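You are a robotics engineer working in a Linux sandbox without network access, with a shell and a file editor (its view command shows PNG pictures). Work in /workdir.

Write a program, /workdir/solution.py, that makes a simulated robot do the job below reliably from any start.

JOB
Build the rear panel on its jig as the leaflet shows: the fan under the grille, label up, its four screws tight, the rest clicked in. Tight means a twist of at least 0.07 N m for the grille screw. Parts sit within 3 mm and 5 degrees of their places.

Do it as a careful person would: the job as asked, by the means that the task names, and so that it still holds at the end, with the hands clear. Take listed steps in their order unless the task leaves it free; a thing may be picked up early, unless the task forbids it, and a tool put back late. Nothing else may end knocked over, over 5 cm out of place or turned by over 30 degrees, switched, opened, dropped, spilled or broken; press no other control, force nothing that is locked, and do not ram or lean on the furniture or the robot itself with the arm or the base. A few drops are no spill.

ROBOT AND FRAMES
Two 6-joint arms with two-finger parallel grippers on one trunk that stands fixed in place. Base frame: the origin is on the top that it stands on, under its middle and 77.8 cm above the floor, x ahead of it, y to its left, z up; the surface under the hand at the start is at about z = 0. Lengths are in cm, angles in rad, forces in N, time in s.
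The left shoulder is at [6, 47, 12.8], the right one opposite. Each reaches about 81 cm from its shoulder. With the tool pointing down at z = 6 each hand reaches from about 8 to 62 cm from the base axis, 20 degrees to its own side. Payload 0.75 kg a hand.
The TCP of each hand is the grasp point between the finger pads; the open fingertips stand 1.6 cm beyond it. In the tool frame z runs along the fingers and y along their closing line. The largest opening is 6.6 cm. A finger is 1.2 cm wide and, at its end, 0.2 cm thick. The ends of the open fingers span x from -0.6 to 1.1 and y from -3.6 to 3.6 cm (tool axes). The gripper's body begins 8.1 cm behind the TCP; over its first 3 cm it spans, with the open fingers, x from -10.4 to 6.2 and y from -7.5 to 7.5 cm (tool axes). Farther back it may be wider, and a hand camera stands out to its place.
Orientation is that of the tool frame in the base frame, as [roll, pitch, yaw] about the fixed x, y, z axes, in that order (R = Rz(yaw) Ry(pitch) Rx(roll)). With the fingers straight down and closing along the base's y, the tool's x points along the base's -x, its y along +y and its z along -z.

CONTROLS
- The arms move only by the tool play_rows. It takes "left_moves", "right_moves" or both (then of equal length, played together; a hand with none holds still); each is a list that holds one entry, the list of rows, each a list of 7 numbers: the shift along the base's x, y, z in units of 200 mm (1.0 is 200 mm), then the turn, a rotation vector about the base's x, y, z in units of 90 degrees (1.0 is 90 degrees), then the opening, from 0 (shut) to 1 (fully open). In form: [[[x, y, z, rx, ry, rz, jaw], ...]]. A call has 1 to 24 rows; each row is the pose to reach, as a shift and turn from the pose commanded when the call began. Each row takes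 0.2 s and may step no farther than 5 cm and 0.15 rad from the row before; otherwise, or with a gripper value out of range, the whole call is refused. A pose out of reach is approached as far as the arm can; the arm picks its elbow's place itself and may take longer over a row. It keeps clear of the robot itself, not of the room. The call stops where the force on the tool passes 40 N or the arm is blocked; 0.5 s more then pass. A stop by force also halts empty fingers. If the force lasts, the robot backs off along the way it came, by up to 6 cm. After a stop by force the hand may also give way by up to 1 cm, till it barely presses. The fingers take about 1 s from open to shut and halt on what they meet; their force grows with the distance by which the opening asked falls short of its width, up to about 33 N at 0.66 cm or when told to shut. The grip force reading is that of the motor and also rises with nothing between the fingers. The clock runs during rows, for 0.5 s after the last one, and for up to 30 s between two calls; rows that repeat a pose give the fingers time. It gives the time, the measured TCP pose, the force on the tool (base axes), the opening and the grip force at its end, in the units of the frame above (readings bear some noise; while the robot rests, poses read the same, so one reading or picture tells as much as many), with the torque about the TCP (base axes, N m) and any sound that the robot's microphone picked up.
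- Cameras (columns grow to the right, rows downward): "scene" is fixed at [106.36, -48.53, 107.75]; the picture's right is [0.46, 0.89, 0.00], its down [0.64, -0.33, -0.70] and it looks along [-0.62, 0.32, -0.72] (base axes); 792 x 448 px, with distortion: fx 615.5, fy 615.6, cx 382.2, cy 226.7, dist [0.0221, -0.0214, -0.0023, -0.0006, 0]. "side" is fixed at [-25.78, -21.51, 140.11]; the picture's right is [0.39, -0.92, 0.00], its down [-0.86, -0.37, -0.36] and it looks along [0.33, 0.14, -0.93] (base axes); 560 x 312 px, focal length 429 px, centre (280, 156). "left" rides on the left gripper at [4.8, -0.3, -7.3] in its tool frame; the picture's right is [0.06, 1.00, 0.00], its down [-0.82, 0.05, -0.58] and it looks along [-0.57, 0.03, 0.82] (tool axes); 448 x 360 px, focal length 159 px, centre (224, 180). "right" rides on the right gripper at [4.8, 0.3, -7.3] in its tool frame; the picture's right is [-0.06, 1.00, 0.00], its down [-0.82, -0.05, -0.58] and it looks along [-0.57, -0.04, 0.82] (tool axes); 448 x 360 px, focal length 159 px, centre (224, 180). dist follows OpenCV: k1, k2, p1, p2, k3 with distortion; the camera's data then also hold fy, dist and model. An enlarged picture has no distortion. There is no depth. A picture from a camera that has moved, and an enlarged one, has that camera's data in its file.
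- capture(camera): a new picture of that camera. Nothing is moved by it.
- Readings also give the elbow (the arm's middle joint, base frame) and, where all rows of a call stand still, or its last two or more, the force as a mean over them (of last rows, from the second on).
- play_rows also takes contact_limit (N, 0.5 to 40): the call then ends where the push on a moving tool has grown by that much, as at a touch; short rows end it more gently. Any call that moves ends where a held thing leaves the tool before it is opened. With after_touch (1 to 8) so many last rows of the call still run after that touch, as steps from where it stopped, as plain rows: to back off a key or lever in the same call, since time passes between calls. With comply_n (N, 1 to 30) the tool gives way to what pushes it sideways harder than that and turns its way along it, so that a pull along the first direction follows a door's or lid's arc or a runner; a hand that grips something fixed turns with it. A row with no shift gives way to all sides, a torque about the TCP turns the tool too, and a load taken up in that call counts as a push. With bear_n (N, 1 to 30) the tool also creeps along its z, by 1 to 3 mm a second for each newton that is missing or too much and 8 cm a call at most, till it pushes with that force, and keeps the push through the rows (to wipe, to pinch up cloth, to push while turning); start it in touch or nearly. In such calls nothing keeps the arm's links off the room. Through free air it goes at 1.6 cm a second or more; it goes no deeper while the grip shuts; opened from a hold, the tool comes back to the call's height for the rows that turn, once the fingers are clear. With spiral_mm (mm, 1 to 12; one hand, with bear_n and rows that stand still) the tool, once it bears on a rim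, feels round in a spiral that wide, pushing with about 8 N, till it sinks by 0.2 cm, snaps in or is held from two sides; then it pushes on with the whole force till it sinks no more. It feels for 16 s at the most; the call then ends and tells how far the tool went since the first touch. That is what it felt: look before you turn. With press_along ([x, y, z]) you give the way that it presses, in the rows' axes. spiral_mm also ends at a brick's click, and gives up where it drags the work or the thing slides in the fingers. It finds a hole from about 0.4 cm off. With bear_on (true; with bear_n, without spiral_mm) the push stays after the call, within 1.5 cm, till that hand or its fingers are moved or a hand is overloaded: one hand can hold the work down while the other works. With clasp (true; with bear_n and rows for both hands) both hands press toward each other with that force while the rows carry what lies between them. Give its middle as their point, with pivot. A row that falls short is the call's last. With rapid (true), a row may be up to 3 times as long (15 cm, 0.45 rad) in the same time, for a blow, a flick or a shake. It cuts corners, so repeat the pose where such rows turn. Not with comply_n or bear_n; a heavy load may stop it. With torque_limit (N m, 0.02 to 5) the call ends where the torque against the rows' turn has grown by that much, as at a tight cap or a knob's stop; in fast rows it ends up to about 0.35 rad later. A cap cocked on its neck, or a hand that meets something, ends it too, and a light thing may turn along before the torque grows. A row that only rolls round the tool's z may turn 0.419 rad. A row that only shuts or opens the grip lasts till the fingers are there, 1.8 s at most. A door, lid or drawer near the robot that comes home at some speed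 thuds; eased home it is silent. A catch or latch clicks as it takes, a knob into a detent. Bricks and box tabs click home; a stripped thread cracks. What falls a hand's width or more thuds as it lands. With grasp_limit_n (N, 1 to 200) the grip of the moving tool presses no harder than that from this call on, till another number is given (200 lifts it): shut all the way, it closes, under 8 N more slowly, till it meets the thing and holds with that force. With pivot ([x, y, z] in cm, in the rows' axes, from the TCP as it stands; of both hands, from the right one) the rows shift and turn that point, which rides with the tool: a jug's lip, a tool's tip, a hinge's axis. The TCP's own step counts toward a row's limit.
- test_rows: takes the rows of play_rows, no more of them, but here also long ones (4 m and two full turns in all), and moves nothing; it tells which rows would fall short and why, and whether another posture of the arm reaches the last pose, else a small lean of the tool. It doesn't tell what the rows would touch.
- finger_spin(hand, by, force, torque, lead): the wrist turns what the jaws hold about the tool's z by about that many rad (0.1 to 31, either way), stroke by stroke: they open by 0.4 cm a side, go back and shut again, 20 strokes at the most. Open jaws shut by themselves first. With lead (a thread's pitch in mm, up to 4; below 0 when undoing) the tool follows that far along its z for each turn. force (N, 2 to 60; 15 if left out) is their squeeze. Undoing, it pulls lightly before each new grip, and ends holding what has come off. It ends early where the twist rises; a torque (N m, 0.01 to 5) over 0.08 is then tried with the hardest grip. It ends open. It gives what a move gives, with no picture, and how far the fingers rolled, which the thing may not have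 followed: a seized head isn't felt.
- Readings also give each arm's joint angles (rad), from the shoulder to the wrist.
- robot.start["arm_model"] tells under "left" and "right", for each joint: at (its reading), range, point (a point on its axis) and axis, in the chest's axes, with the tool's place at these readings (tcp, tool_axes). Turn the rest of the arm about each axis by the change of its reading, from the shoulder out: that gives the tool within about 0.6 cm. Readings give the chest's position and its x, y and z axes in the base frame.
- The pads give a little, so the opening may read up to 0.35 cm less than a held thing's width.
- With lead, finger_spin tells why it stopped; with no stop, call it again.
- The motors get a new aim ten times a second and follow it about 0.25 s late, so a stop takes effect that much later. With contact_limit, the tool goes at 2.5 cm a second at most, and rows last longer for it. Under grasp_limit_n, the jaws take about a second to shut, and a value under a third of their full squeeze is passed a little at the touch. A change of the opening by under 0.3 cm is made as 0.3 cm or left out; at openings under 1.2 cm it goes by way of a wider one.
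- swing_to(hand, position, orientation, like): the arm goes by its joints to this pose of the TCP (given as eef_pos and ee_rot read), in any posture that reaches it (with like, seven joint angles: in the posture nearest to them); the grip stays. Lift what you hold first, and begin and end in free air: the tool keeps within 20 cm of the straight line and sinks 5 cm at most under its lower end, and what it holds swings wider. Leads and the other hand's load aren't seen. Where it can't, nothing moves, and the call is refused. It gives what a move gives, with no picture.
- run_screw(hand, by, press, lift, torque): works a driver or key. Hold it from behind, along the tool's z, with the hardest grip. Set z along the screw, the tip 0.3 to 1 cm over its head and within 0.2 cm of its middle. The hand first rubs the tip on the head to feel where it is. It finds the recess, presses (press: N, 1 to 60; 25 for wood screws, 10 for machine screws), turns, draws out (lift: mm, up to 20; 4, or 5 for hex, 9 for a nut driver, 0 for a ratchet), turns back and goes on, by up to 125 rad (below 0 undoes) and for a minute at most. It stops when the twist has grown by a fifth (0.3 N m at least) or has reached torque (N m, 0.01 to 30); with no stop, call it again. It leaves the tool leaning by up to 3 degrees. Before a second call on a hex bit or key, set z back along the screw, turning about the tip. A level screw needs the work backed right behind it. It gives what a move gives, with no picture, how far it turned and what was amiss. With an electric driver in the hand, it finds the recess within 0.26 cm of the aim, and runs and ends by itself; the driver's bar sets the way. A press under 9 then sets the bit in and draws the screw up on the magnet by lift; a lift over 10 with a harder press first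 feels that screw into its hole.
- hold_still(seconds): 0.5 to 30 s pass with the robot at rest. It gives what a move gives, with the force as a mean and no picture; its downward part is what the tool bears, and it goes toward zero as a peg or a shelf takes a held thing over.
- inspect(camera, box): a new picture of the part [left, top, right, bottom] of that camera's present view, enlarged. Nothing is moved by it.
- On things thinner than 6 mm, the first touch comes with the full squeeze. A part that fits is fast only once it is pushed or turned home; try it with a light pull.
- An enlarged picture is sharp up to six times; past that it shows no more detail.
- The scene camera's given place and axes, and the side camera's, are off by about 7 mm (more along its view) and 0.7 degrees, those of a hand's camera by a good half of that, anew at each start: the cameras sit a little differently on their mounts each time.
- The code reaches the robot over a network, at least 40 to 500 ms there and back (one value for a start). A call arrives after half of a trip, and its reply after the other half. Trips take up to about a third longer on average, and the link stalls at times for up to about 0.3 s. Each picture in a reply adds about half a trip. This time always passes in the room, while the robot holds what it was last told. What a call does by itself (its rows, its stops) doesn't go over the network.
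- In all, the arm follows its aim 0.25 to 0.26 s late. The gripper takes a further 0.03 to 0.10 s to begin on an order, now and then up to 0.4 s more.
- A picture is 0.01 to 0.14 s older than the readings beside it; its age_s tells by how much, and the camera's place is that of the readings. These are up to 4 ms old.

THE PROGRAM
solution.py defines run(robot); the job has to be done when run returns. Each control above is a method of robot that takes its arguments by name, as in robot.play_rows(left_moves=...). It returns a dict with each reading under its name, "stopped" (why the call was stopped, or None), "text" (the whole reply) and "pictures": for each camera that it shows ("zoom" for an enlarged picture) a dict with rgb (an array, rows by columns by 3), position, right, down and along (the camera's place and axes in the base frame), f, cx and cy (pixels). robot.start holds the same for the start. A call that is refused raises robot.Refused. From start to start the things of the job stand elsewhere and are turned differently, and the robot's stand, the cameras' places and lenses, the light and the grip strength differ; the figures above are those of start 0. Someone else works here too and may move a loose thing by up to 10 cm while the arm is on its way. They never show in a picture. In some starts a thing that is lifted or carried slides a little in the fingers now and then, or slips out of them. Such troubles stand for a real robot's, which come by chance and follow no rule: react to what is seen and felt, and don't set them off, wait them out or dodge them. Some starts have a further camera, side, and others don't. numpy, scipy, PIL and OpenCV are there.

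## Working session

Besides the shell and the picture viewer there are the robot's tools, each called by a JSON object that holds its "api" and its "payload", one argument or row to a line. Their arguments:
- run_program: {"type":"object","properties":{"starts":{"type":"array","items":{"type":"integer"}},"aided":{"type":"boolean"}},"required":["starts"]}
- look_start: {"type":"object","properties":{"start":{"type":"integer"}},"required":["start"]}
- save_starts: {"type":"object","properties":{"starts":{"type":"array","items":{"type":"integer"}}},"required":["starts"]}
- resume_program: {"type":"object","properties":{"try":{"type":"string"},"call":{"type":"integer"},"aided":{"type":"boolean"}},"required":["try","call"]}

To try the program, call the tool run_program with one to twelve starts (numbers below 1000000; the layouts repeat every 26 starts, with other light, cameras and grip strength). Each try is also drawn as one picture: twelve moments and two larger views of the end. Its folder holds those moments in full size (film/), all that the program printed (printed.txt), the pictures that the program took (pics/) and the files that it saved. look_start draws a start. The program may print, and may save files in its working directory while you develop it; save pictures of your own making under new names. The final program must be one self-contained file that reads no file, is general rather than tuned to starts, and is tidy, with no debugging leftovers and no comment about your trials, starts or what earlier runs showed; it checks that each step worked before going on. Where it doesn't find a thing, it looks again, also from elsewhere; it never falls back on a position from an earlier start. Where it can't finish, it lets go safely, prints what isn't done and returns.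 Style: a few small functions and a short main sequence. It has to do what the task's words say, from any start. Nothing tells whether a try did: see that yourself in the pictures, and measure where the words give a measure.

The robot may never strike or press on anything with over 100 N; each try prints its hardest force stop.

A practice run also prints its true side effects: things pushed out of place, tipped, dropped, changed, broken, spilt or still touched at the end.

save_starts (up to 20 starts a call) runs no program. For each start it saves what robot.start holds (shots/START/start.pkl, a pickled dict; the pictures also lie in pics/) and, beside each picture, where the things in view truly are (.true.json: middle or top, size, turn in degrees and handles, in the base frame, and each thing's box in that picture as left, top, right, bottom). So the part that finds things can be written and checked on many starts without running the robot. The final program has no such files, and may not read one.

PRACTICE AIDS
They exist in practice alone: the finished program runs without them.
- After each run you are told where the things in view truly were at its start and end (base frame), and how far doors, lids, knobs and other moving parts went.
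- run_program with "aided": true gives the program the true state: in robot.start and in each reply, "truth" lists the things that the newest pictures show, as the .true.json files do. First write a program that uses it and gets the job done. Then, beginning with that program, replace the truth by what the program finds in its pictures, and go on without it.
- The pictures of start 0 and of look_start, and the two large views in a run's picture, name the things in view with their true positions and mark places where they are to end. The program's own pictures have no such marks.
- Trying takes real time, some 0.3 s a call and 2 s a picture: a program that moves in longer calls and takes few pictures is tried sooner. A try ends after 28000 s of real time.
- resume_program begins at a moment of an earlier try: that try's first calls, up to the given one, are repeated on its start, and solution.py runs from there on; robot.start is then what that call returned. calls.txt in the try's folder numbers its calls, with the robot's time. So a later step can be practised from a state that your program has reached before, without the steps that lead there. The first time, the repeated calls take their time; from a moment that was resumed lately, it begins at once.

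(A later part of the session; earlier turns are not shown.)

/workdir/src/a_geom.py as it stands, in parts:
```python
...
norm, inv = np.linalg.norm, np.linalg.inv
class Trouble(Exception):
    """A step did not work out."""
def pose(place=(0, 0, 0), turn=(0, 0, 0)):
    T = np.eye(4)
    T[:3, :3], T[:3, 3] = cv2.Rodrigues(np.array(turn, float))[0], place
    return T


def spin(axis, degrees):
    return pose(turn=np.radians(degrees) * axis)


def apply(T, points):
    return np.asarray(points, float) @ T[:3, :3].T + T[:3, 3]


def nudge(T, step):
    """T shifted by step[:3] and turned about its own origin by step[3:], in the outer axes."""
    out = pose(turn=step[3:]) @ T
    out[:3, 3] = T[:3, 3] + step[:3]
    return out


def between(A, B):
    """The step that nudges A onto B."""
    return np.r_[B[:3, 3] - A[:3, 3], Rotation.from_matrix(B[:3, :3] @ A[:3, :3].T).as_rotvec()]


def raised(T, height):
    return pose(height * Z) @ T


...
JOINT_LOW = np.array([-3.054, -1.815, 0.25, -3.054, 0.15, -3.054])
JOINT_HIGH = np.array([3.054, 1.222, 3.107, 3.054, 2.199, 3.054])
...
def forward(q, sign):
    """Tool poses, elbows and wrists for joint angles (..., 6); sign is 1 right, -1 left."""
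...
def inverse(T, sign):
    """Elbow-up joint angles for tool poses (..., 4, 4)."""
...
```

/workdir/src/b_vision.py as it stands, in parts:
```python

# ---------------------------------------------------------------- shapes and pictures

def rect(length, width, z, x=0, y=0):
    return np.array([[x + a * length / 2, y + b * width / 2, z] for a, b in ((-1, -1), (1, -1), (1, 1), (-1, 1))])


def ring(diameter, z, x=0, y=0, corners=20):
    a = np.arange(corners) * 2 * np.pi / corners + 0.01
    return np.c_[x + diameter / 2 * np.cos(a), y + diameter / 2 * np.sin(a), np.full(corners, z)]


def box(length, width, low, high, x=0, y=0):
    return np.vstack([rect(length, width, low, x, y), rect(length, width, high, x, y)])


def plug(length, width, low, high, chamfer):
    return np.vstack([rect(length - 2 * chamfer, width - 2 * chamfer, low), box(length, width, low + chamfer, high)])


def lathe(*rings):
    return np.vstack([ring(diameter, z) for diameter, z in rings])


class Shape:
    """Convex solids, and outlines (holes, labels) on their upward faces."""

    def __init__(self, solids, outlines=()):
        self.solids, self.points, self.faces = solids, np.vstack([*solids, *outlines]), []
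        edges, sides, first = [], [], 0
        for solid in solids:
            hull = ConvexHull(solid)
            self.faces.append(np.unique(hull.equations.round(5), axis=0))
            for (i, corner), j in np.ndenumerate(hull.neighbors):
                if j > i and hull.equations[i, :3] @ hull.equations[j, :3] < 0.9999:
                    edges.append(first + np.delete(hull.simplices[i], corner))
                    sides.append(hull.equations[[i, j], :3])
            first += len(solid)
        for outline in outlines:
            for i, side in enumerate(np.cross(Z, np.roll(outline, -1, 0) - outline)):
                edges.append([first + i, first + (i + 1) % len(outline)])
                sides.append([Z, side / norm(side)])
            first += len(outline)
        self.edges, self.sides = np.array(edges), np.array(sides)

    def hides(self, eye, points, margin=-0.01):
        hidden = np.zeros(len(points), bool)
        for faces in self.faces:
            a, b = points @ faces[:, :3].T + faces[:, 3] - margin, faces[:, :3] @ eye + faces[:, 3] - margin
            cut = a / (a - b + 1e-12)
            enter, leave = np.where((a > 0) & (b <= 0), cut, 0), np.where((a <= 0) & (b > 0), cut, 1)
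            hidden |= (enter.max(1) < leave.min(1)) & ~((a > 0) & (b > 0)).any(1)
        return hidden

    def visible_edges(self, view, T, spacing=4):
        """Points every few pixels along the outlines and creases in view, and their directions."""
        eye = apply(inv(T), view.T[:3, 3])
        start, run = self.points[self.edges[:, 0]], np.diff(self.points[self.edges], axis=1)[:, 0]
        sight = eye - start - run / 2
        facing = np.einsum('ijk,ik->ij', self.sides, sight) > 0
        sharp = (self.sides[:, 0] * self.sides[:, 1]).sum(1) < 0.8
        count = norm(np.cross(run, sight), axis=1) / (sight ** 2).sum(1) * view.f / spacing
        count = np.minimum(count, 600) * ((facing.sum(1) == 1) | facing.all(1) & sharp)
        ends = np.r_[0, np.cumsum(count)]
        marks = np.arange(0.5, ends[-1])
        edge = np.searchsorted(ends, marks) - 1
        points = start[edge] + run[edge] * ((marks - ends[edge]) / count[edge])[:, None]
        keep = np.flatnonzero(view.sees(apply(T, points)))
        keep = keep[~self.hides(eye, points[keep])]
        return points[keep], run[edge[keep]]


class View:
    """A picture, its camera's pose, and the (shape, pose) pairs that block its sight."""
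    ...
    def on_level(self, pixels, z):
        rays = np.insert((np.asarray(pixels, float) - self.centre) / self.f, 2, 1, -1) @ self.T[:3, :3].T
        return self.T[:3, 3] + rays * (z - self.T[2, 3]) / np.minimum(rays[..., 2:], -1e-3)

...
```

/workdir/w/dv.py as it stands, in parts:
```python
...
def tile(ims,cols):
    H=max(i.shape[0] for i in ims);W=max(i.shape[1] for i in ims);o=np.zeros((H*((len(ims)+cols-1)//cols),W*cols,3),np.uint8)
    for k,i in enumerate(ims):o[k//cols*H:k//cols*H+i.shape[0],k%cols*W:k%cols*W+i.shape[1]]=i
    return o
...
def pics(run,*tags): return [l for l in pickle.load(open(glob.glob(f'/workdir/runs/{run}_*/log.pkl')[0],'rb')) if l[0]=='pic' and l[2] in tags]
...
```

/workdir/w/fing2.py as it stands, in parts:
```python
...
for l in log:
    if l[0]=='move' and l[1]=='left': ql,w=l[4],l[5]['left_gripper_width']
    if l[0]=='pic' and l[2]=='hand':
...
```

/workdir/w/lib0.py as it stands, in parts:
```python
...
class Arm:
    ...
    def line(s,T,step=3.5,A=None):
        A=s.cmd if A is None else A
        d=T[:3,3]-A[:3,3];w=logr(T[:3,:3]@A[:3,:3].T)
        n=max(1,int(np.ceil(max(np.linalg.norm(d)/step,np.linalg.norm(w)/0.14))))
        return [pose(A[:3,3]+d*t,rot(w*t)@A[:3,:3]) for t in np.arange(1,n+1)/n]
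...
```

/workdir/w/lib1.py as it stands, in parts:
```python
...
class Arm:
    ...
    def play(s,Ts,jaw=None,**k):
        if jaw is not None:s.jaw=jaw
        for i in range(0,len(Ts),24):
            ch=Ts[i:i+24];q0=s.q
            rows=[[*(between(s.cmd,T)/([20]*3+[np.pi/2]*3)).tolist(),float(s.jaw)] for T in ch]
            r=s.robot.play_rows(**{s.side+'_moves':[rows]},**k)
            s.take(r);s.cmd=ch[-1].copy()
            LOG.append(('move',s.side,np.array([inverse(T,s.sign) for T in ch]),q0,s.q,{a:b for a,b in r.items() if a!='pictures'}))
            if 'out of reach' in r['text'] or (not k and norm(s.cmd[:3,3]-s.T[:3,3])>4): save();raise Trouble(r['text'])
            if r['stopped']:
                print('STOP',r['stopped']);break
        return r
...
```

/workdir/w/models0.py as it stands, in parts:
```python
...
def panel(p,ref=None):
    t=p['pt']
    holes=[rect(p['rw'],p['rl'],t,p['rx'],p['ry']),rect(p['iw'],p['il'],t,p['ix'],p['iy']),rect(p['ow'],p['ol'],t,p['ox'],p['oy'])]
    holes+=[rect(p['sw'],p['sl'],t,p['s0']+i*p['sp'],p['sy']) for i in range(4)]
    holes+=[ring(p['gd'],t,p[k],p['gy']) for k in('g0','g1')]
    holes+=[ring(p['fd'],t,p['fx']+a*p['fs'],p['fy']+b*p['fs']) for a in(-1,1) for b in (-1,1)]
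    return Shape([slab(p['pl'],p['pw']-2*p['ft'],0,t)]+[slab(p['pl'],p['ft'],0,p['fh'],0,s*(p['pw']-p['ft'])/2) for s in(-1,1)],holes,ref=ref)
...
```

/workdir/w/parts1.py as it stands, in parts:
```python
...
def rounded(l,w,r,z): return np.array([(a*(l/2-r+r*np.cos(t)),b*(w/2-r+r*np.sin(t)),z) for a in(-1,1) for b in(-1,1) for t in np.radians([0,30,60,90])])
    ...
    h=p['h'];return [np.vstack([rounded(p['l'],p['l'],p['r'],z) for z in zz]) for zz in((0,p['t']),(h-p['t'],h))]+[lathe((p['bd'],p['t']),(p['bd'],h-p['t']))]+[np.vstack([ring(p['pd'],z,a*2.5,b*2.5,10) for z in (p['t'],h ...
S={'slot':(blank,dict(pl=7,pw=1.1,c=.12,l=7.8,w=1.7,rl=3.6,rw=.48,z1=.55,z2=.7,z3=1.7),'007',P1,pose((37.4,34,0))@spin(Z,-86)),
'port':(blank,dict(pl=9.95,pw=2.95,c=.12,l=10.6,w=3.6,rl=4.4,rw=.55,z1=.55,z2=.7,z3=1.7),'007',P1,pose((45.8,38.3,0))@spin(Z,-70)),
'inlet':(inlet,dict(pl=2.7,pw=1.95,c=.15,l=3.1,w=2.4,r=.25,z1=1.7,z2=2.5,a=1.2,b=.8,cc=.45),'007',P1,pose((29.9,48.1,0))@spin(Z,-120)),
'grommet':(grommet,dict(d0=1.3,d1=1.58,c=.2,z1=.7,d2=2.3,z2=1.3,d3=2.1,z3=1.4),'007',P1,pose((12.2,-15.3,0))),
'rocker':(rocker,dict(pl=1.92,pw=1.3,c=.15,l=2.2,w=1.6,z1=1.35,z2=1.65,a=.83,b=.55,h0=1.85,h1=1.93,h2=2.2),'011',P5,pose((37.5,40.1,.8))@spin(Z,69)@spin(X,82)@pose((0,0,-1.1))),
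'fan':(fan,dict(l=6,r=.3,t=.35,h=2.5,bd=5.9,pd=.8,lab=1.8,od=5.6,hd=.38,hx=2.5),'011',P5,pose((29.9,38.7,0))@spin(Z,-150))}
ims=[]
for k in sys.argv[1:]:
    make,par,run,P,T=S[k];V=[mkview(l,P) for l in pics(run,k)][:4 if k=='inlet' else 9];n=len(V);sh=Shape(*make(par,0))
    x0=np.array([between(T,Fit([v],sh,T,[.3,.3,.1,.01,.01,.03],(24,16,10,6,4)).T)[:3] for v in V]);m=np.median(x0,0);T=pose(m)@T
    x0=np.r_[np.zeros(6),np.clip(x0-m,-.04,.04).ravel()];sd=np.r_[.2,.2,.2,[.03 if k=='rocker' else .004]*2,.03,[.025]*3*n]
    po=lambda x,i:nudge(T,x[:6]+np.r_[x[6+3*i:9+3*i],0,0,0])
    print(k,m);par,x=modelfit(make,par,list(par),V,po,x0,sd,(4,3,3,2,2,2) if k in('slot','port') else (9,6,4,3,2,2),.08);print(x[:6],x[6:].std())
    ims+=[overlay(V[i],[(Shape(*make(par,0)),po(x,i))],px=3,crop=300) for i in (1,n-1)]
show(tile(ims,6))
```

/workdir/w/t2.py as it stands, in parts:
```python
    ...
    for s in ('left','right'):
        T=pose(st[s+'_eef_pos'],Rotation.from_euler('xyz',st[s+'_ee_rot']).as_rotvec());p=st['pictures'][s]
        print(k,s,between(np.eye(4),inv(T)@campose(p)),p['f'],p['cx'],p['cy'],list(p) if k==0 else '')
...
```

View /workdir/w/m.png

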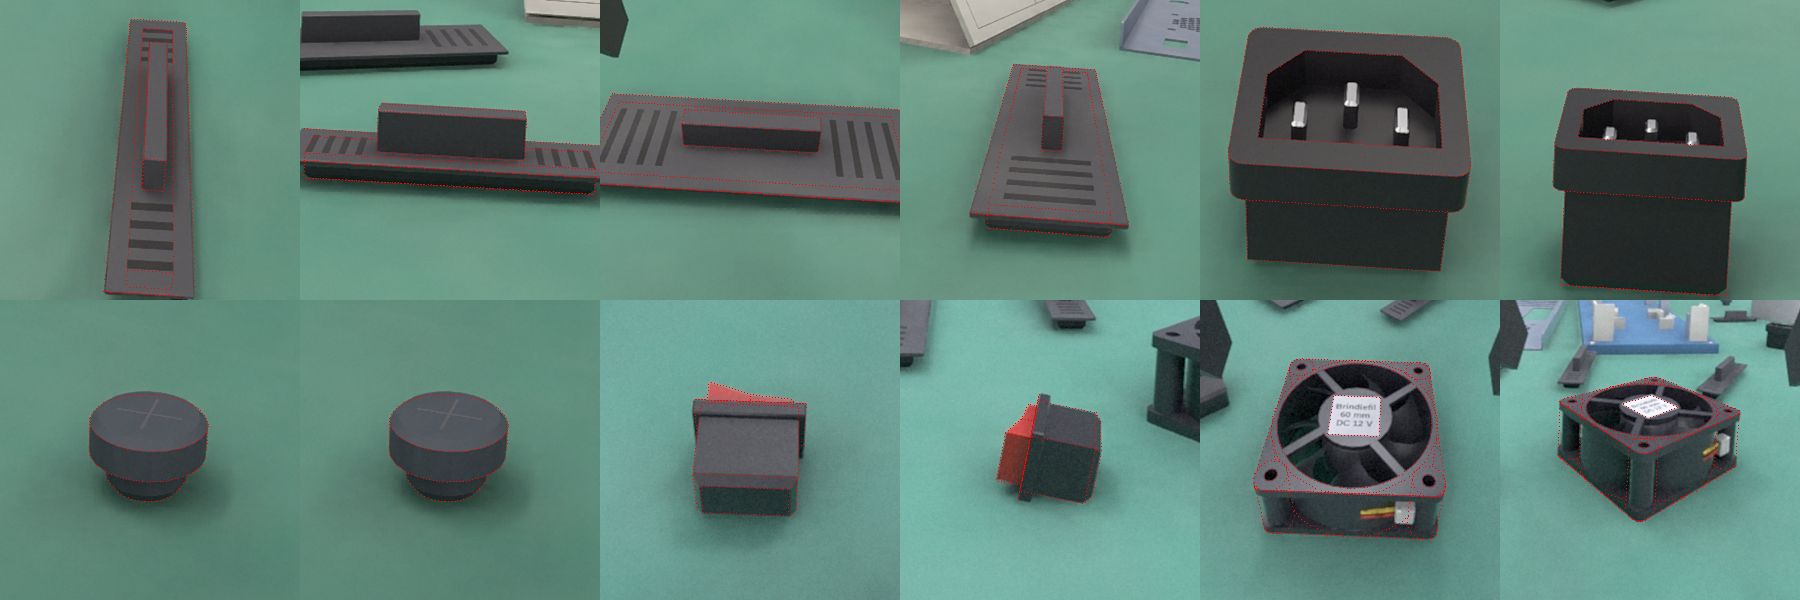

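```bash
cd /workdir/w && python - <<'EOF'
s=open('parts1.py').read()
s=s.replace("(4,3,3,2,2,2) if k in('slot','port') else (9,6,4,3,2,2),.08)","(4,3,2,2,1.5,1.5) if k not in('slot','port') else (2,2,1.5,1.5),.05)")
s=s.replace("z1=.55,z2=.7,z3=1.7","z1=.6,z2=.72,z3=1.72").replace("z1=1.35,z2=1.65,a=.83,b=.55,h0=1.85,h1=1.93,h2=2.2","z1=1.3,z2=1.6,a=.85,b=.55,h0=1.8,h1=1.89,h2=2.15").replace("pl=1.92,pw=1.3","pl=1.9,pw=1.28").replace("z1=1.7,z2=2.5","z1=1.8,z2=2.5").replace("od=5.6,hd=.38","od=5.67,hd=.4").replace("d3=2.1,z3=1.4","d3=2.0,z3=1.4")
s=s.replace("T=pose(m)@T","T=pose(m)@T;T=Fit(V,sh,T,[.3,.3,.1,.01,.01,.03],(8,6,4,3)).T;x0=np.array([between(T,Fit([v],sh,T,[.05,.05,.05,.001,.001,.001],(8,6,4,3)).T)[:3] for v in V]);m0=m;m=0")
s=s.replace("np.clip(x0-m,-.04,.04)","x0").replace("print(k,m)","print(k,m0)")
s=s.replace("S={","def screw(p,i): return [lathe((p['d0'],0),(p['d1'],p['c']),(p['d1'],p['z1'])),lathe((p['d2'],p['z1']),(p['d2'],p['z2']),(p['d3'],p['z3']))],[]\nS={'screw':(screw,dict(d0=.25,d1=.48,c=.15,z1=.87,d2=.9,z2=1.2,d3=.6,z3=1.42),'007',P1,pose((31.7,5.1,1.39))@spin(Z,0)@spin(Y,-75)@pose((0,0,-.71))),")
s=s.replace("[.03 if k=='rocker' else .004]*2,.03","[.03 if k in('screw','rocker') else .004]*2,.03")
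s=s.replace("    make,par,run,P,T=S[k];","    make,par,run,P,T=S[k];")
s=s.replace("sh=Shape(*make(par,0))\n","sh=Shape(*make(par,0))\n    if k=='screw': T=max((Fit(V[:3],sh,pose((31.7,5.1,1.39))@spin(Z,a)@spin(Y,-75)@pose((0,0,-.71)),[.3,.3,.1,.01,.01,.2],(24,16,10,6,4)) for a in range(0,360,30)),key=lambda f:f.share).T\n")
s=s.replace("px=3,crop=300","k=2,px=3,crop=440").replace("(1,n-1)","((3,) if k!='grommet' else (1,))").replace("tile(ims,6)","tile(ims,4)")
open('parts1.py','w').write(s)
EOF
python parts1.py slot port inlet grommet rocker fan screw
```

```text
slot [-0.214  0.114  0.033]
median 0.184 pl=6.972(33) pw=1.081(39) c=0.097(25) l=7.824(15) w=1.714(5) rl=3.600(15) rw=0.472(7) z1=0.559(24) z2=0.669(24) z3=1.711(24)
[-0.001 -0.003  0.017 -0.001 -0.     0.004] 0.022407305346458763
port [-0.263  0.241  0.125]
median 0.092 pl=9.931(35) pw=2.900(24) c=0.071(22) l=10.643(17) w=3.622(7) rl=4.398(20) rw=0.561(10) z1=0.628(18) z2=0.632(18) z3=1.668(20)
[ 0.002  0.006  0.047 -0.001 -0.005  0.001] 0.02493540954872555
inlet [-0.177  0.08   0.111]
median 0.09 pl=2.700(8) pw=1.957(9) c=0.195(29) l=3.103(6) w=2.404(5) r=0.204(10) z1=1.778(29) z2=2.478(29) a=1.194(3) b=0.795(2) cc=0.496(6)
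[-0.002 -0.015  0.021 -0.006  0.002  0.001] 0.032000766607754944
grommet [ 0.22   0.014 -0.065]
median 0.182 d0=1.317(42) d1=1.595(36) c=0.188(37) z1=0.704(19) d2=2.304(11) z2=1.314(19) d3=2.028(21) z3=1.435(20)
[ 0.001  0.015 -0.001  0.003 -0.     0.001] 0.029057420438476818
rocker [-0.177  0.078 -0.069]
median 0.182 pl=1.900(5) pw=1.284(8) c=0.145(6) l=2.187(8) w=1.538(12) z1=1.290(4) z2=1.596(4) a=0.856(5) b=0.554(7) h0=1.803(7) h1=1.890(6) h2=2.153(7)
[ 0.002  0.001  0.006  0.003  0.001 -0.001] 0.017335594475163016
fan [-0.232  0.093 -0.077]
median 0.13 l=5.992(7) r=0.308(17) t=0.347(9) h=2.489(8) bd=5.963(25) pd=0.813(16) lab=1.826(8) od=5.685(8) hd=0.409(10) hx=2.496(5)
[-0.003 -0.003  0.009 -0.001  0.001 -0.001] 0.02416977853552167
screw [ 0.022 -0.022  0.005]
median 0.106 d0=0.255(30) d1=0.439(14) c=0.144(36) z1=0.877(13) d2=0.899(15) z2=1.207(14) d3=0.604(36) z3=1.386(15)
[ 0.018 -0.001 -0.002 -0.003  0.021  0.013] 0.019741011982123614
```

View /workdir/w/m.png

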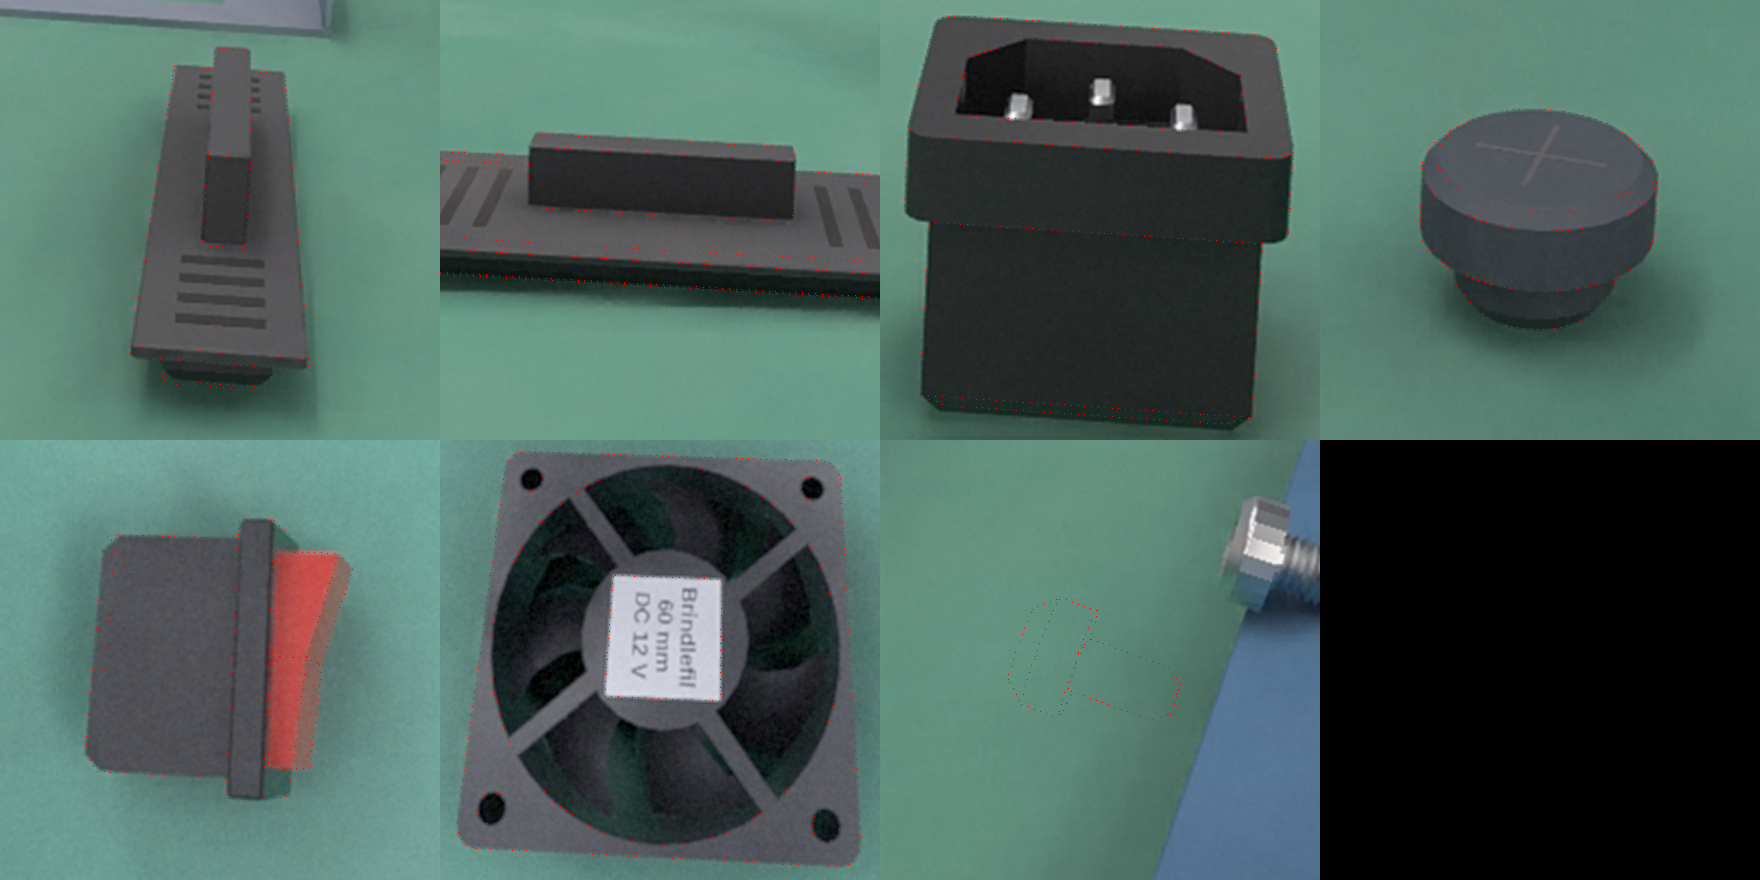

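```bash
cd /workdir/w && python - <<'EOF'
s=open('parts1.py').read()
s=s.replace("    if k=='screw': T=max((Fit(V[:3],sh,pose((31.7,5.1,1.39))","    if k=='screw': c=V[0].on_level(np.argwhere(V[0].rgb[...,0]>140).mean(0)[::-1],1.4);print(c);T=max((Fit(V[:3],sh,pose(c)")
s=s.replace("((3,) if k!='grommet' else (1,))","range(4)")
open('parts1.py','w').write(s)
EOF
python parts1.py screw
```

```text
[31.98   5.315  1.4  ]
screw [ 0.     0.016 -0.012]
median 0.0 d0=0.250(48) d1=0.457(19) c=0.140(42) z1=0.869(28) d2=0.912(13) z2=1.202(37) d3=0.594(39) z3=1.430(30)
[-0.005 -0.004 -0.018 -0.003  0.003  0.013] 0.012536216425345002
```

View /workdir/w/m.png

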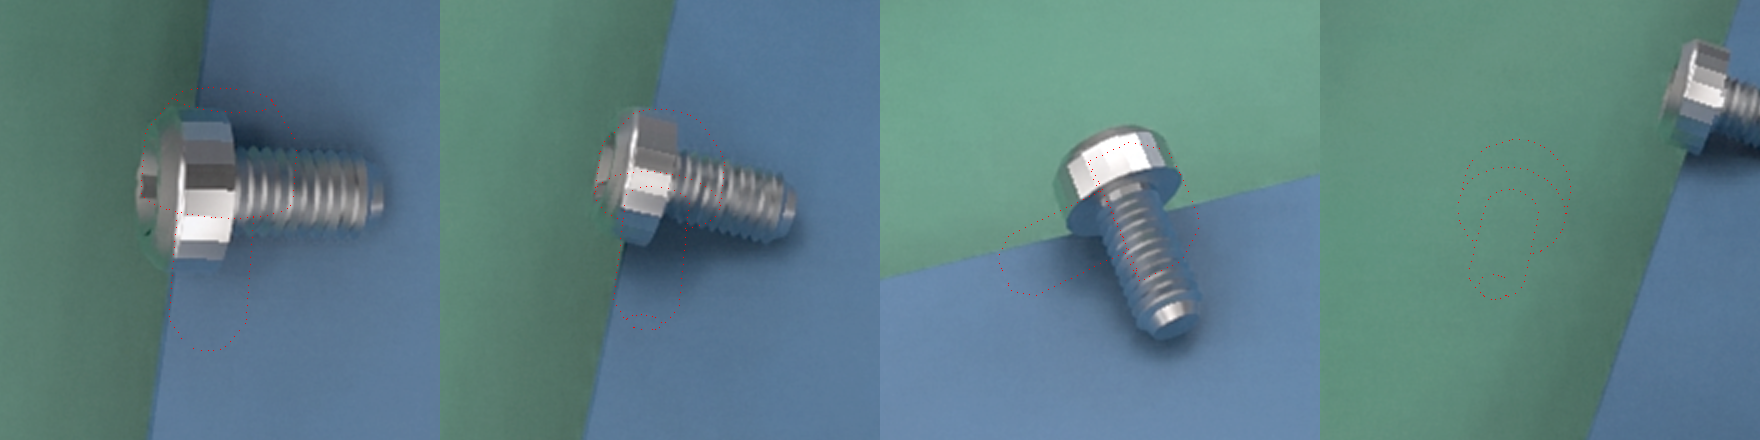

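```bash
cd /workdir && python - <<'EOF'
s=open('src/b_vision.py').read()
old=s[s.index('class Shape:'):s.index('    def hides(')]
new='''class Shape:
    """Convex solids, marks (anticlockwise outlines on upward faces), and sheets with holes.

    A sheet is a box with the outlines of the holes through it; it hides nothing.
    """

    def __init__(self, solids, marks=(), sheet=None, holes=()):
        self.solids = list(solids) + ([] if sheet is None else [sheet])
        self.points, self.opaque = np.vstack(self.solids), len(solids)
        self.faces, edges = [], []
        for solid in self.solids:
            hull = ConvexHull(solid)
            self.faces.append(np.unique(hull.equations.round(5), axis=0))
            for (i, corner), j in np.ndenumerate(hull.neighbors):
                a, b = hull.equations[[i, j], :3]
                if j > i and a @ b < 0.9999:
                    edges.append((*solid[np.delete(hull.simplices[i], corner)], a, b, a @ b < 0.8))
        rims = [(mark, Z, True) for mark in marks] + [(hole, Z, False) for hole in holes]
        rims += [(hole * (1, 1, 0), -Z, False) for hole in holes]
        for rim, face, sharp in rims:
            for a, b in zip(rim, np.roll(rim, -1, 0)):
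                edges.append((a, b, face, np.cross(Z, b - a), sharp))
        self.starts, self.ends, *self.sides, self.sharp = map(np.array, zip(*edges))
        self.middle = (self.points.min(0) + self.points.max(0)) / 2
        self.radius = norm(self.points - self.middle, axis=1).max()

    def distance(self, points):
        return np.min([(points @ faces[:, :3].T + faces[:, 3]).max(-1) for faces in self.faces], 0)

'''
s=s.replace(old,new).replace("        for faces in self.faces:\n            a, b","        for faces in self.faces[:self.opaque]:\n            a, b")
old=s[s.index("        start, run = self.points"):s.index("        ends = np.r_")]
new='''        start, run = self.starts, self.ends - self.starts
        sight = eye - start - run / 2
        facing = ((np.array(self.sides) * sight).sum(-1) > 0).sum(0)
        count = norm(np.cross(run, sight), axis=1) / (sight ** 2).sum(1) * view.f / spacing
        count = np.minimum(count, 600) * ((facing == 1) | (facing == 2) & self.sharp)
'''
s=s.replace(old,new)
s=s.replace("def plug(",'''def rounded(length, width, radius, low, high):
    return np.vstack([box(length - 2 * radius * (1 - np.cos(a)), width - 2 * radius * (1 - np.sin(a)), low, high)
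                      for a in np.radians([0, 30, 60, 90])])


def plug(''')
open('src/b_vision.py','w').write(s)
EOF
cat > src/c_models.py <<'EOF'


# ---------------------------------------------------------------- the things of the job

TIP = np.array([0.35, 0, 1.64])                      # middle of the fingertips' end, in the tool frame
OPEN = 6.6
FAN_X, PANEL_LEVEL, SHEET = -8, 3.5, 0.2
SCREW_HOLES = [(FAN_X + a, b) for a, b in ((-2.5, -2.5), (2.5, 2.5), (-2.5, 2.5), (2.5, -2.5))]
SLOT_XS = 8.9 + 2.032 * np.arange(4)


def corner_guides(x, half_x, half_y, leg_x, leg_y, straight, top, chamfer):
    profile = (0, 1), (0.5, 1), (0, straight), (chamfer, top), (0.5, top)
    for a, b in product((-1, 1), repeat=2):
        yield np.array([(x + a * (half_x + t), b * (half_y + s), z) for t, z in profile for s in (-leg_y, 0.5)])
        yield np.array([(x + a * (half_x + s), b * (half_y + t), z) for t, z in profile for s in (-leg_x, 0)])


def finger_section(opening, back):
    """The corners of one finger, so far behind its end."""
    return np.array([(x, opening / 2 + y, TIP[2] - back) for x in (-0.14 - 0.363 * back, 0.85 + 0.197 * back)
                     for y in (0.1 * back, min(0.155 + 0.465 * back, 2.9))])


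def fingers(opening, length):
    finger = np.vstack([finger_section(opening, back) for back in (0, min(length, 5.9), length)])
    return Shape([finger, finger * (1, -1, 1)])


def blank(length, width, plug_length, plug_width, rib_length, rib_width):
    return Shape([plug(plug_length, plug_width, 0, 0.58, 0.12), box(length, width, 0.58, 0.69),
                  box(rib_length, rib_width, 0.69, 1.7)])


def paddle(*profile):
    return np.array([(x, y, z) for x, top in profile for y in (-0.55, 0.55) for z in (1.6, top)])


JIG = Shape([box(36.4, 12.8, 0, 1),
             *(box(1.4, 1.2, 1, PANEL_LEVEL, x, y) for x in (-15.8, -3, 7, 15.8) for y in (-4.4, 4.4)),
             *corner_guides(FAN_X, 3.03, 3.03, 1.1, 1.1, 1.8, 2.2, 0.25),
             *corner_guides(0, 16.53, 5.03, 1.8, 1.3, 3.9, 4.4, 0.35)])
PANEL = Shape([box(33, 0.15, 0, 1.6, 0, y) for y in (-4.925, 4.925)], sheet=box(33, 9.7, 0, SHEET), holes=[
    rect(1.96, 1.34, SHEET, -14, 2.1), rect(2.75, 2, SHEET, -14, -2), rect(10, 3, SHEET, 2.2, -2.1),
    *(ring(0.55, SHEET, x, y) for x, y in SCREW_HOLES), *(ring(1.62, SHEET, x, 2.4) for x in (0, 4.4)),
    *(rect(1.15, 7.05, SHEET, x) for x in SLOT_XS)])
FAN = Shape([rounded(6, 6, 0.3, 0, 0.35), rounded(6, 6, 0.3, 2.15, 2.5), lathe((5.95, 0.35), (5.95, 2.15)),
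             *(lathe((0.8, 0.35), (0.8, 2.15)) + (x - FAN_X, y, 0) for x, y in SCREW_HOLES)],
            [rect(1.82, 1.82, 2.52), ring(5.68, 2.5, corners=32), *(ring(0.41, 2.5, x - FAN_X, y) for x, y in SCREW_HOLES)])
SCREW = Shape([lathe((0.3, 0), (0.5, 0.12), (0.5, 0.85)), lathe((0.9, 0.85), (0.9, 1.19), (0.55, 1.4))])
ROCKER = Shape([plug(1.9, 1.28, 0, 1.3, 0.15), box(2.19, 1.55, 1.3, 1.6),
                paddle((-0.85, 1.8), (0, 1.89)), paddle((0, 1.89), (0.85, 2.15))])
INLET = Shape([plug(2.7, 1.95, 0, 1.8, 0.18), rounded(3.1, 2.4, 0.2, 1.8, 2.5)],
              [np.c_[[-1.2, 1.2, 1.2, 0.7, -0.7, -1.2], [-0.8, -0.8, 0.3, 0.8, 0.8, 0.3], [2.5] * 6]])
GROMMET = Shape([lathe((1.3, 0), (1.59, 0.19), (1.59, 0.7)), lathe((2.3, 0.7), (2.3, 1.3), (2.02, 1.42))])
PORT_BLANK = blank(10.6, 3.6, 9.94, 2.93, 4.4, 0.56)
SLOT_BLANK = blank(7.82, 1.71, 6.98, 1.09, 3.6, 0.47)
EOF
cat > src/d_arm.py <<'EOF'


# ---------------------------------------------------------------- the room and the arms

class Thing:
    def __init__(self, shape, T):
        self.shape, self.T = shape, T


def clearance(spheres, things):
    """The least gap between each set of spheres (..., n, 4) and the bench or the things."""
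    centres, radii = spheres[..., :3], spheres[..., 3]
    gaps = centres[..., 2] - radii
    for thing in things:
        local = apply(inv(thing.T), centres)
        low, high = thing.shape.points.min(0), thing.shape.points.max(0)
        near = np.maximum(low - local, local - high).max(-1) - radii < np.minimum(gaps, 3)
        gaps[near] = np.minimum(gaps[near], thing.shape.distance(local[near]) - radii[near])
    return gaps.min(-1)


def hand_spheres(opening, spare):
    """Spheres that cover the hand, its bulky parts with some room to spare."""
    sections = [finger_section(opening, back) for back in (0, 0.35, 0.8, 1.4, 2.2, 3.2)]
    finger = np.vstack([*sections, *((s[:2] + s[2:]) / 2 for s in sections)])
    side = np.vstack([np.c_[finger, np.zeros(len(finger))],
                      *((x, opening / 2 + 1.6, z, 1.5 + spare / 2) for x in (-1.3, 1) for z in (-3.6, -6.2)),
                      *((x, y, z, radius + spare) for x, y, z, radius in (
                          (0, 5.2, -10.3, 3), (0, 2, -10.3, 3), (-7.6, 1.3, -11.5, 3), (4.8, 0.3, -8, 1.6)))])
    return np.vstack([side, side * (1, -1, 1, 1), (0, 0, -15, 3.5 + spare), (0, 0, -20, 4 + spare)])


class Arm:
    """One arm. Poses given to it are true ones; it allows for its calibration and its joints' friction."""

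    def __init__(self, robot, side, things):
        self.robot, self.side, self.sign, self.things = robot, side, 1 if side == 'right' else -1, things
        self.errors = np.zeros(14)                   # joint zeros, sag of shoulder and elbow, camera mount
        self.lag = np.array([[-3, -30, -13, -4, -6, -4], [3, -2, 4, 4, 6, 4]]) / 1000   # going down, going up
        self.read(robot.start)
        self.aim, self.jaw, self.load, self.held = forward(self.q, self.sign)[0], OPEN, None, None
        self.mount = inv(self.aim) @ camera_pose(robot.start['pictures'][side])

    def read(self, reply):
        turn = Rotation.from_euler('xyz', reply[self.side + '_ee_rot']).as_rotvec()
        self.q = inverse(pose(reply[self.side + '_eef_pos'], turn), self.sign)
        self.opening, self.said = reply[self.side + '_gripper_width'], reply['text']

    def bend(self, q, errors):
        fore = np.sin(q[..., 1] + q[..., 2])
        loads = np.stack([np.sin(q[..., 1] + 0.2) + 0.7 * fore - 1, fore - 0.8], -1)
        return errors[:6] + (loads * errors[6:8]) @ np.eye(6)[1:3]

    def tool(self, q=None, errors=None):
        q, errors = self.q if q is None else q, self.errors if errors is None else errors
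        return forward(q + self.bend(q, errors), self.sign)[0]

    def camera(self, q, errors):
        return self.tool(q, errors) @ nudge(self.mount, errors[8:])

    def joints(self, T):
        q = inverse(T, self.sign)
        return q - self.bend(q, self.errors)

    def gaps(self, q, opening, spare, skip=()):
        """The clearance of hand, forearm and load in each posture; -1 where it is out of reach."""
        reachable = ((q > JOINT_LOW) & (q < JOINT_HIGH)).all(-1)
        gaps, q = np.full(reachable.shape, -1.0), q[reachable]
        T, elbow, wrist = forward(q + self.bend(q, self.errors), self.sign)
        hand = hand_spheres(opening, spare)
        if self.load and self.load not in skip:
            hand = np.vstack([hand, np.insert(apply(self.held, self.load.kind.skin), 3, 0, 1)])
        centres = [hand[:, :3] @ T[:, :3, :3].transpose(0, 2, 1) + T[:, None, :3, 3],
                   wrist[:, None] + np.linspace(0.2, 1, 5)[:, None] * (elbow - wrist)[:, None]]
        radii = np.r_[hand[:, 3], [3.5 + spare] * 5]
        spheres = np.insert(np.concatenate(centres, 1), 3, radii, 2)
        gaps[reachable] = clearance(spheres, [t for t in self.things if t is not self.load and t not in skip])
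        return gaps

    def steps(self, path, pace=1.0):
        """The path through these postures, cut into rows."""
        rows = []
        for a, b in zip(path, path[1:]):
            poses = forward(np.linspace(a, b, 9), self.sign)[0]
            size = max(max(norm(d[:3]) / 3.8, norm(d[3:]) / 0.11) for d in map(between, poses, poses[1:]))
            rows += list(np.linspace(a, b, 2 + int(8 * size / pace))[1:])
        return np.array(rows)

    def play(self, aims, **options):
        """Sends joint aims as rows. False where the arm did not go as told."""
        for first in range(0, len(aims), 24):
            poses = forward(np.array(aims[first:first + 24]), self.sign)[0]
            rows = [[*(between(self.aim, T) / np.repeat([20, np.pi / 2], 3)).tolist(), self.jaw / OPEN] for T in poses]
            reply = self.robot.play_rows(**{self.side + '_moves': [rows]}, **options)
            self.read(reply)
            self.aim = poses[-1]
            astray = norm(between(self.aim, forward(self.q, self.sign)[0]) * np.repeat([1, 25], 3)) > 4.5
            if reply['stopped'] or astray or 'out of reach' in self.said or 'bear_n' in options:
                self.rebase()
                return False
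        return True

    def rebase(self):
        self.aim = forward(self.q + self.lag.mean(0), self.sign)[0]

    def follow(self, path, pace=1.0, learn=True, **options):
        """Goes through the postures, each joint led by its lag, and learns the lags from where it ends."""
        rows = self.steps([self.q, *path], pace)
        moves = np.diff(rows, axis=0, prepend=[self.q])
        ways = np.sign(moves) * (abs(moves) > 5e-4)
        aims = rows + self.lag.mean(0) + ways * np.diff(self.lag, axis=0) / 2
        aims = self.steps([inverse(self.aim, self.sign), *aims, aims[-1]], 1.25)
        far = abs(rows[-1] - self.q).max() > 0.15
        done = self.play(aims, **options)
        if done and learn:
            used = np.array([ways[-1] < 0, ways[-1] > 0])
            self.lag += np.clip(rows[-1] - self.q, -0.02, 0.02) * (0.6 * used + 0.4 * far * used[::-1])
        return done

    def slide(self, T, pace=0.5, **options):
        """Moves the tool in a straight line."""
        now = self.tool()
        step = between(now, T)
        shares = np.linspace(0, 1, 2 + int(norm(step[:3]) / 1.8))[1:]
        return self.follow(self.joints(np.array([nudge(now, step * share) for share in shares])), pace, **options)

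    def settle(self, T, tolerance=0.05):
        """Corrects till the fingertips are where T has them."""
        for _ in range(8):
            miss = between(self.tool() @ pose(TIP), T @ pose(TIP))
            if norm(miss[:3]) < tolerance and norm(miss[3:]) < 0.012:
                break
            self.follow([self.joints(T)])

    def route(self, goal):
        """Postures by which the arm gets to goal, keeping clear of everything."""
        ends = np.array([self.q, goal])
        need = min(1.5, self.gaps(np.clip(ends, JOINT_LOW + 1e-3, JOINT_HIGH - 1e-3), self.jaw, 0.5).min() - 0.1)
        chance = np.random.default_rng(0)
        for attempt in range(400):
            if attempt < 8:
                vias = self.joints(np.array([raised(self.tool(q), 2.5 * attempt) for q in ends]))
            else:
                vias = ends + chance.normal(size=(2, 6)) * (0.2, 0.25, 0.3, 0.3, 0.3, 0.5) - (0, 0.25, 0, 0, 0, 0)
            path = [*vias, goal] if attempt else [goal]
            rows = self.steps([self.q, *path], 0.5)
            if self.gaps(rows[min(1, len(rows) - 1):], self.jaw, 0.5).min() >= need:
                return path
        raise Trouble('no clear way for the %s arm' % self.side)

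    def travel(self, T):
        for _ in range(3):
            if self.follow(self.route(self.joints(T)), 0.7 if self.load else 1.0):
                return
        raise Trouble('the %s arm cannot get there' % self.side)

    def grip(self, opening, **options):
        self.jaw = min(opening, OPEN)
        self.play([self.q + self.lag.mean(0)] * 2, **options)

    def look(self, point=None, size=None):
        """A view from the hand camera; with a point, enlarged to show so many cm round it."""
        if point is None:
            picture = self.robot.capture(camera=self.side)['pictures'][self.side]
        else:
            local = apply(inv(self.camera(self.q, self.errors)), point)
            half = np.array([224, 180]) * np.clip(size / 2 * 159 / 180 / local[2], 1 / 6, 1)
            middle = np.clip(local[:2] / local[2] * 159 + (224, 180), half, (448, 360) - half)
            frame = np.r_[middle - half, middle + half].round().astype(int).tolist()
            picture = self.robot.inspect(camera=self.side, box=frame)['pictures']['zoom']
        self.q = inverse(camera_pose(picture) @ inv(self.mount), self.sign)
        return View(picture, self.camera(self.q, self.errors), [(fingers(self.opening, 9), self.tool())])


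def camera_pose(picture):
    axes = np.array([picture['right'], picture['down'], picture['along']]).T
    return pose(picture['position'], Rotation.from_matrix(axes).as_rotvec())
EOF
sed -i 's/JOINT_LOW = .*/JOINT_LOW = np.array([-3.0, -1.75, 0.45, -3.0, 0.25, -3.0])/; s/JOINT_HIGH = .*/JOINT_HIGH = np.array([3.0, 1.19, 3.05, 3.0, 2.16, 3.0])/' src/a_geom.py
cd w; python - <<'EOF'
import pickle
from dv import *
for l in pics('011','leaf')[:1]+pics('011','fan')[:1]: print({k:v for k,v in l[3].items() if k!='rgb'})
for l in pics('011','leaf')[1:3]: print({k:v for k,v in l[3].items() if k!='rgb'})
EOF
```

```text
{'position': array([30.28,  6.7 , 22.06]), 'right': array([ 0.3  ,  0.954, -0.027]), 'down': array([ 0.165, -0.024,  0.986]), 'along': array([ 0.94 , -0.3  , -0.164]), 'f': 158.9, 'cx': 224.0, 'cy': 180.0, 'age_s': 0.04}
{'position': array([29.  , 39.65, 15.98]), 'right': array([0.837, 0.548, 0.008]), 'down': array([ 0.494, -0.761,  0.421]), 'along': array([ 0.237, -0.348, -0.907]), 'f': 381.4, 'cx': 224.0, 'cy': 319.2, 'age_s': 0.026}
{'position': array([30.29,  6.69, 22.06]), 'right': array([ 0.301,  0.953, -0.028]), 'down': array([ 0.165, -0.023,  0.986]), 'along': array([ 0.939, -0.301, -0.164]), 'f': 791.1, 'cx': 741.7, 'cy': 468.7, 'age_s': 0.034}
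{'position': array([30.29,  6.69, 22.07]), 'right': array([ 0.301,  0.953, -0.028]), 'down': array([ 0.164, -0.023,  0.986]), 'along': array([ 0.939, -0.301, -0.164]), 'f': 791.1, 'cx': 393.2, 'cy': 468.7, 'age_s': 0.017}
```

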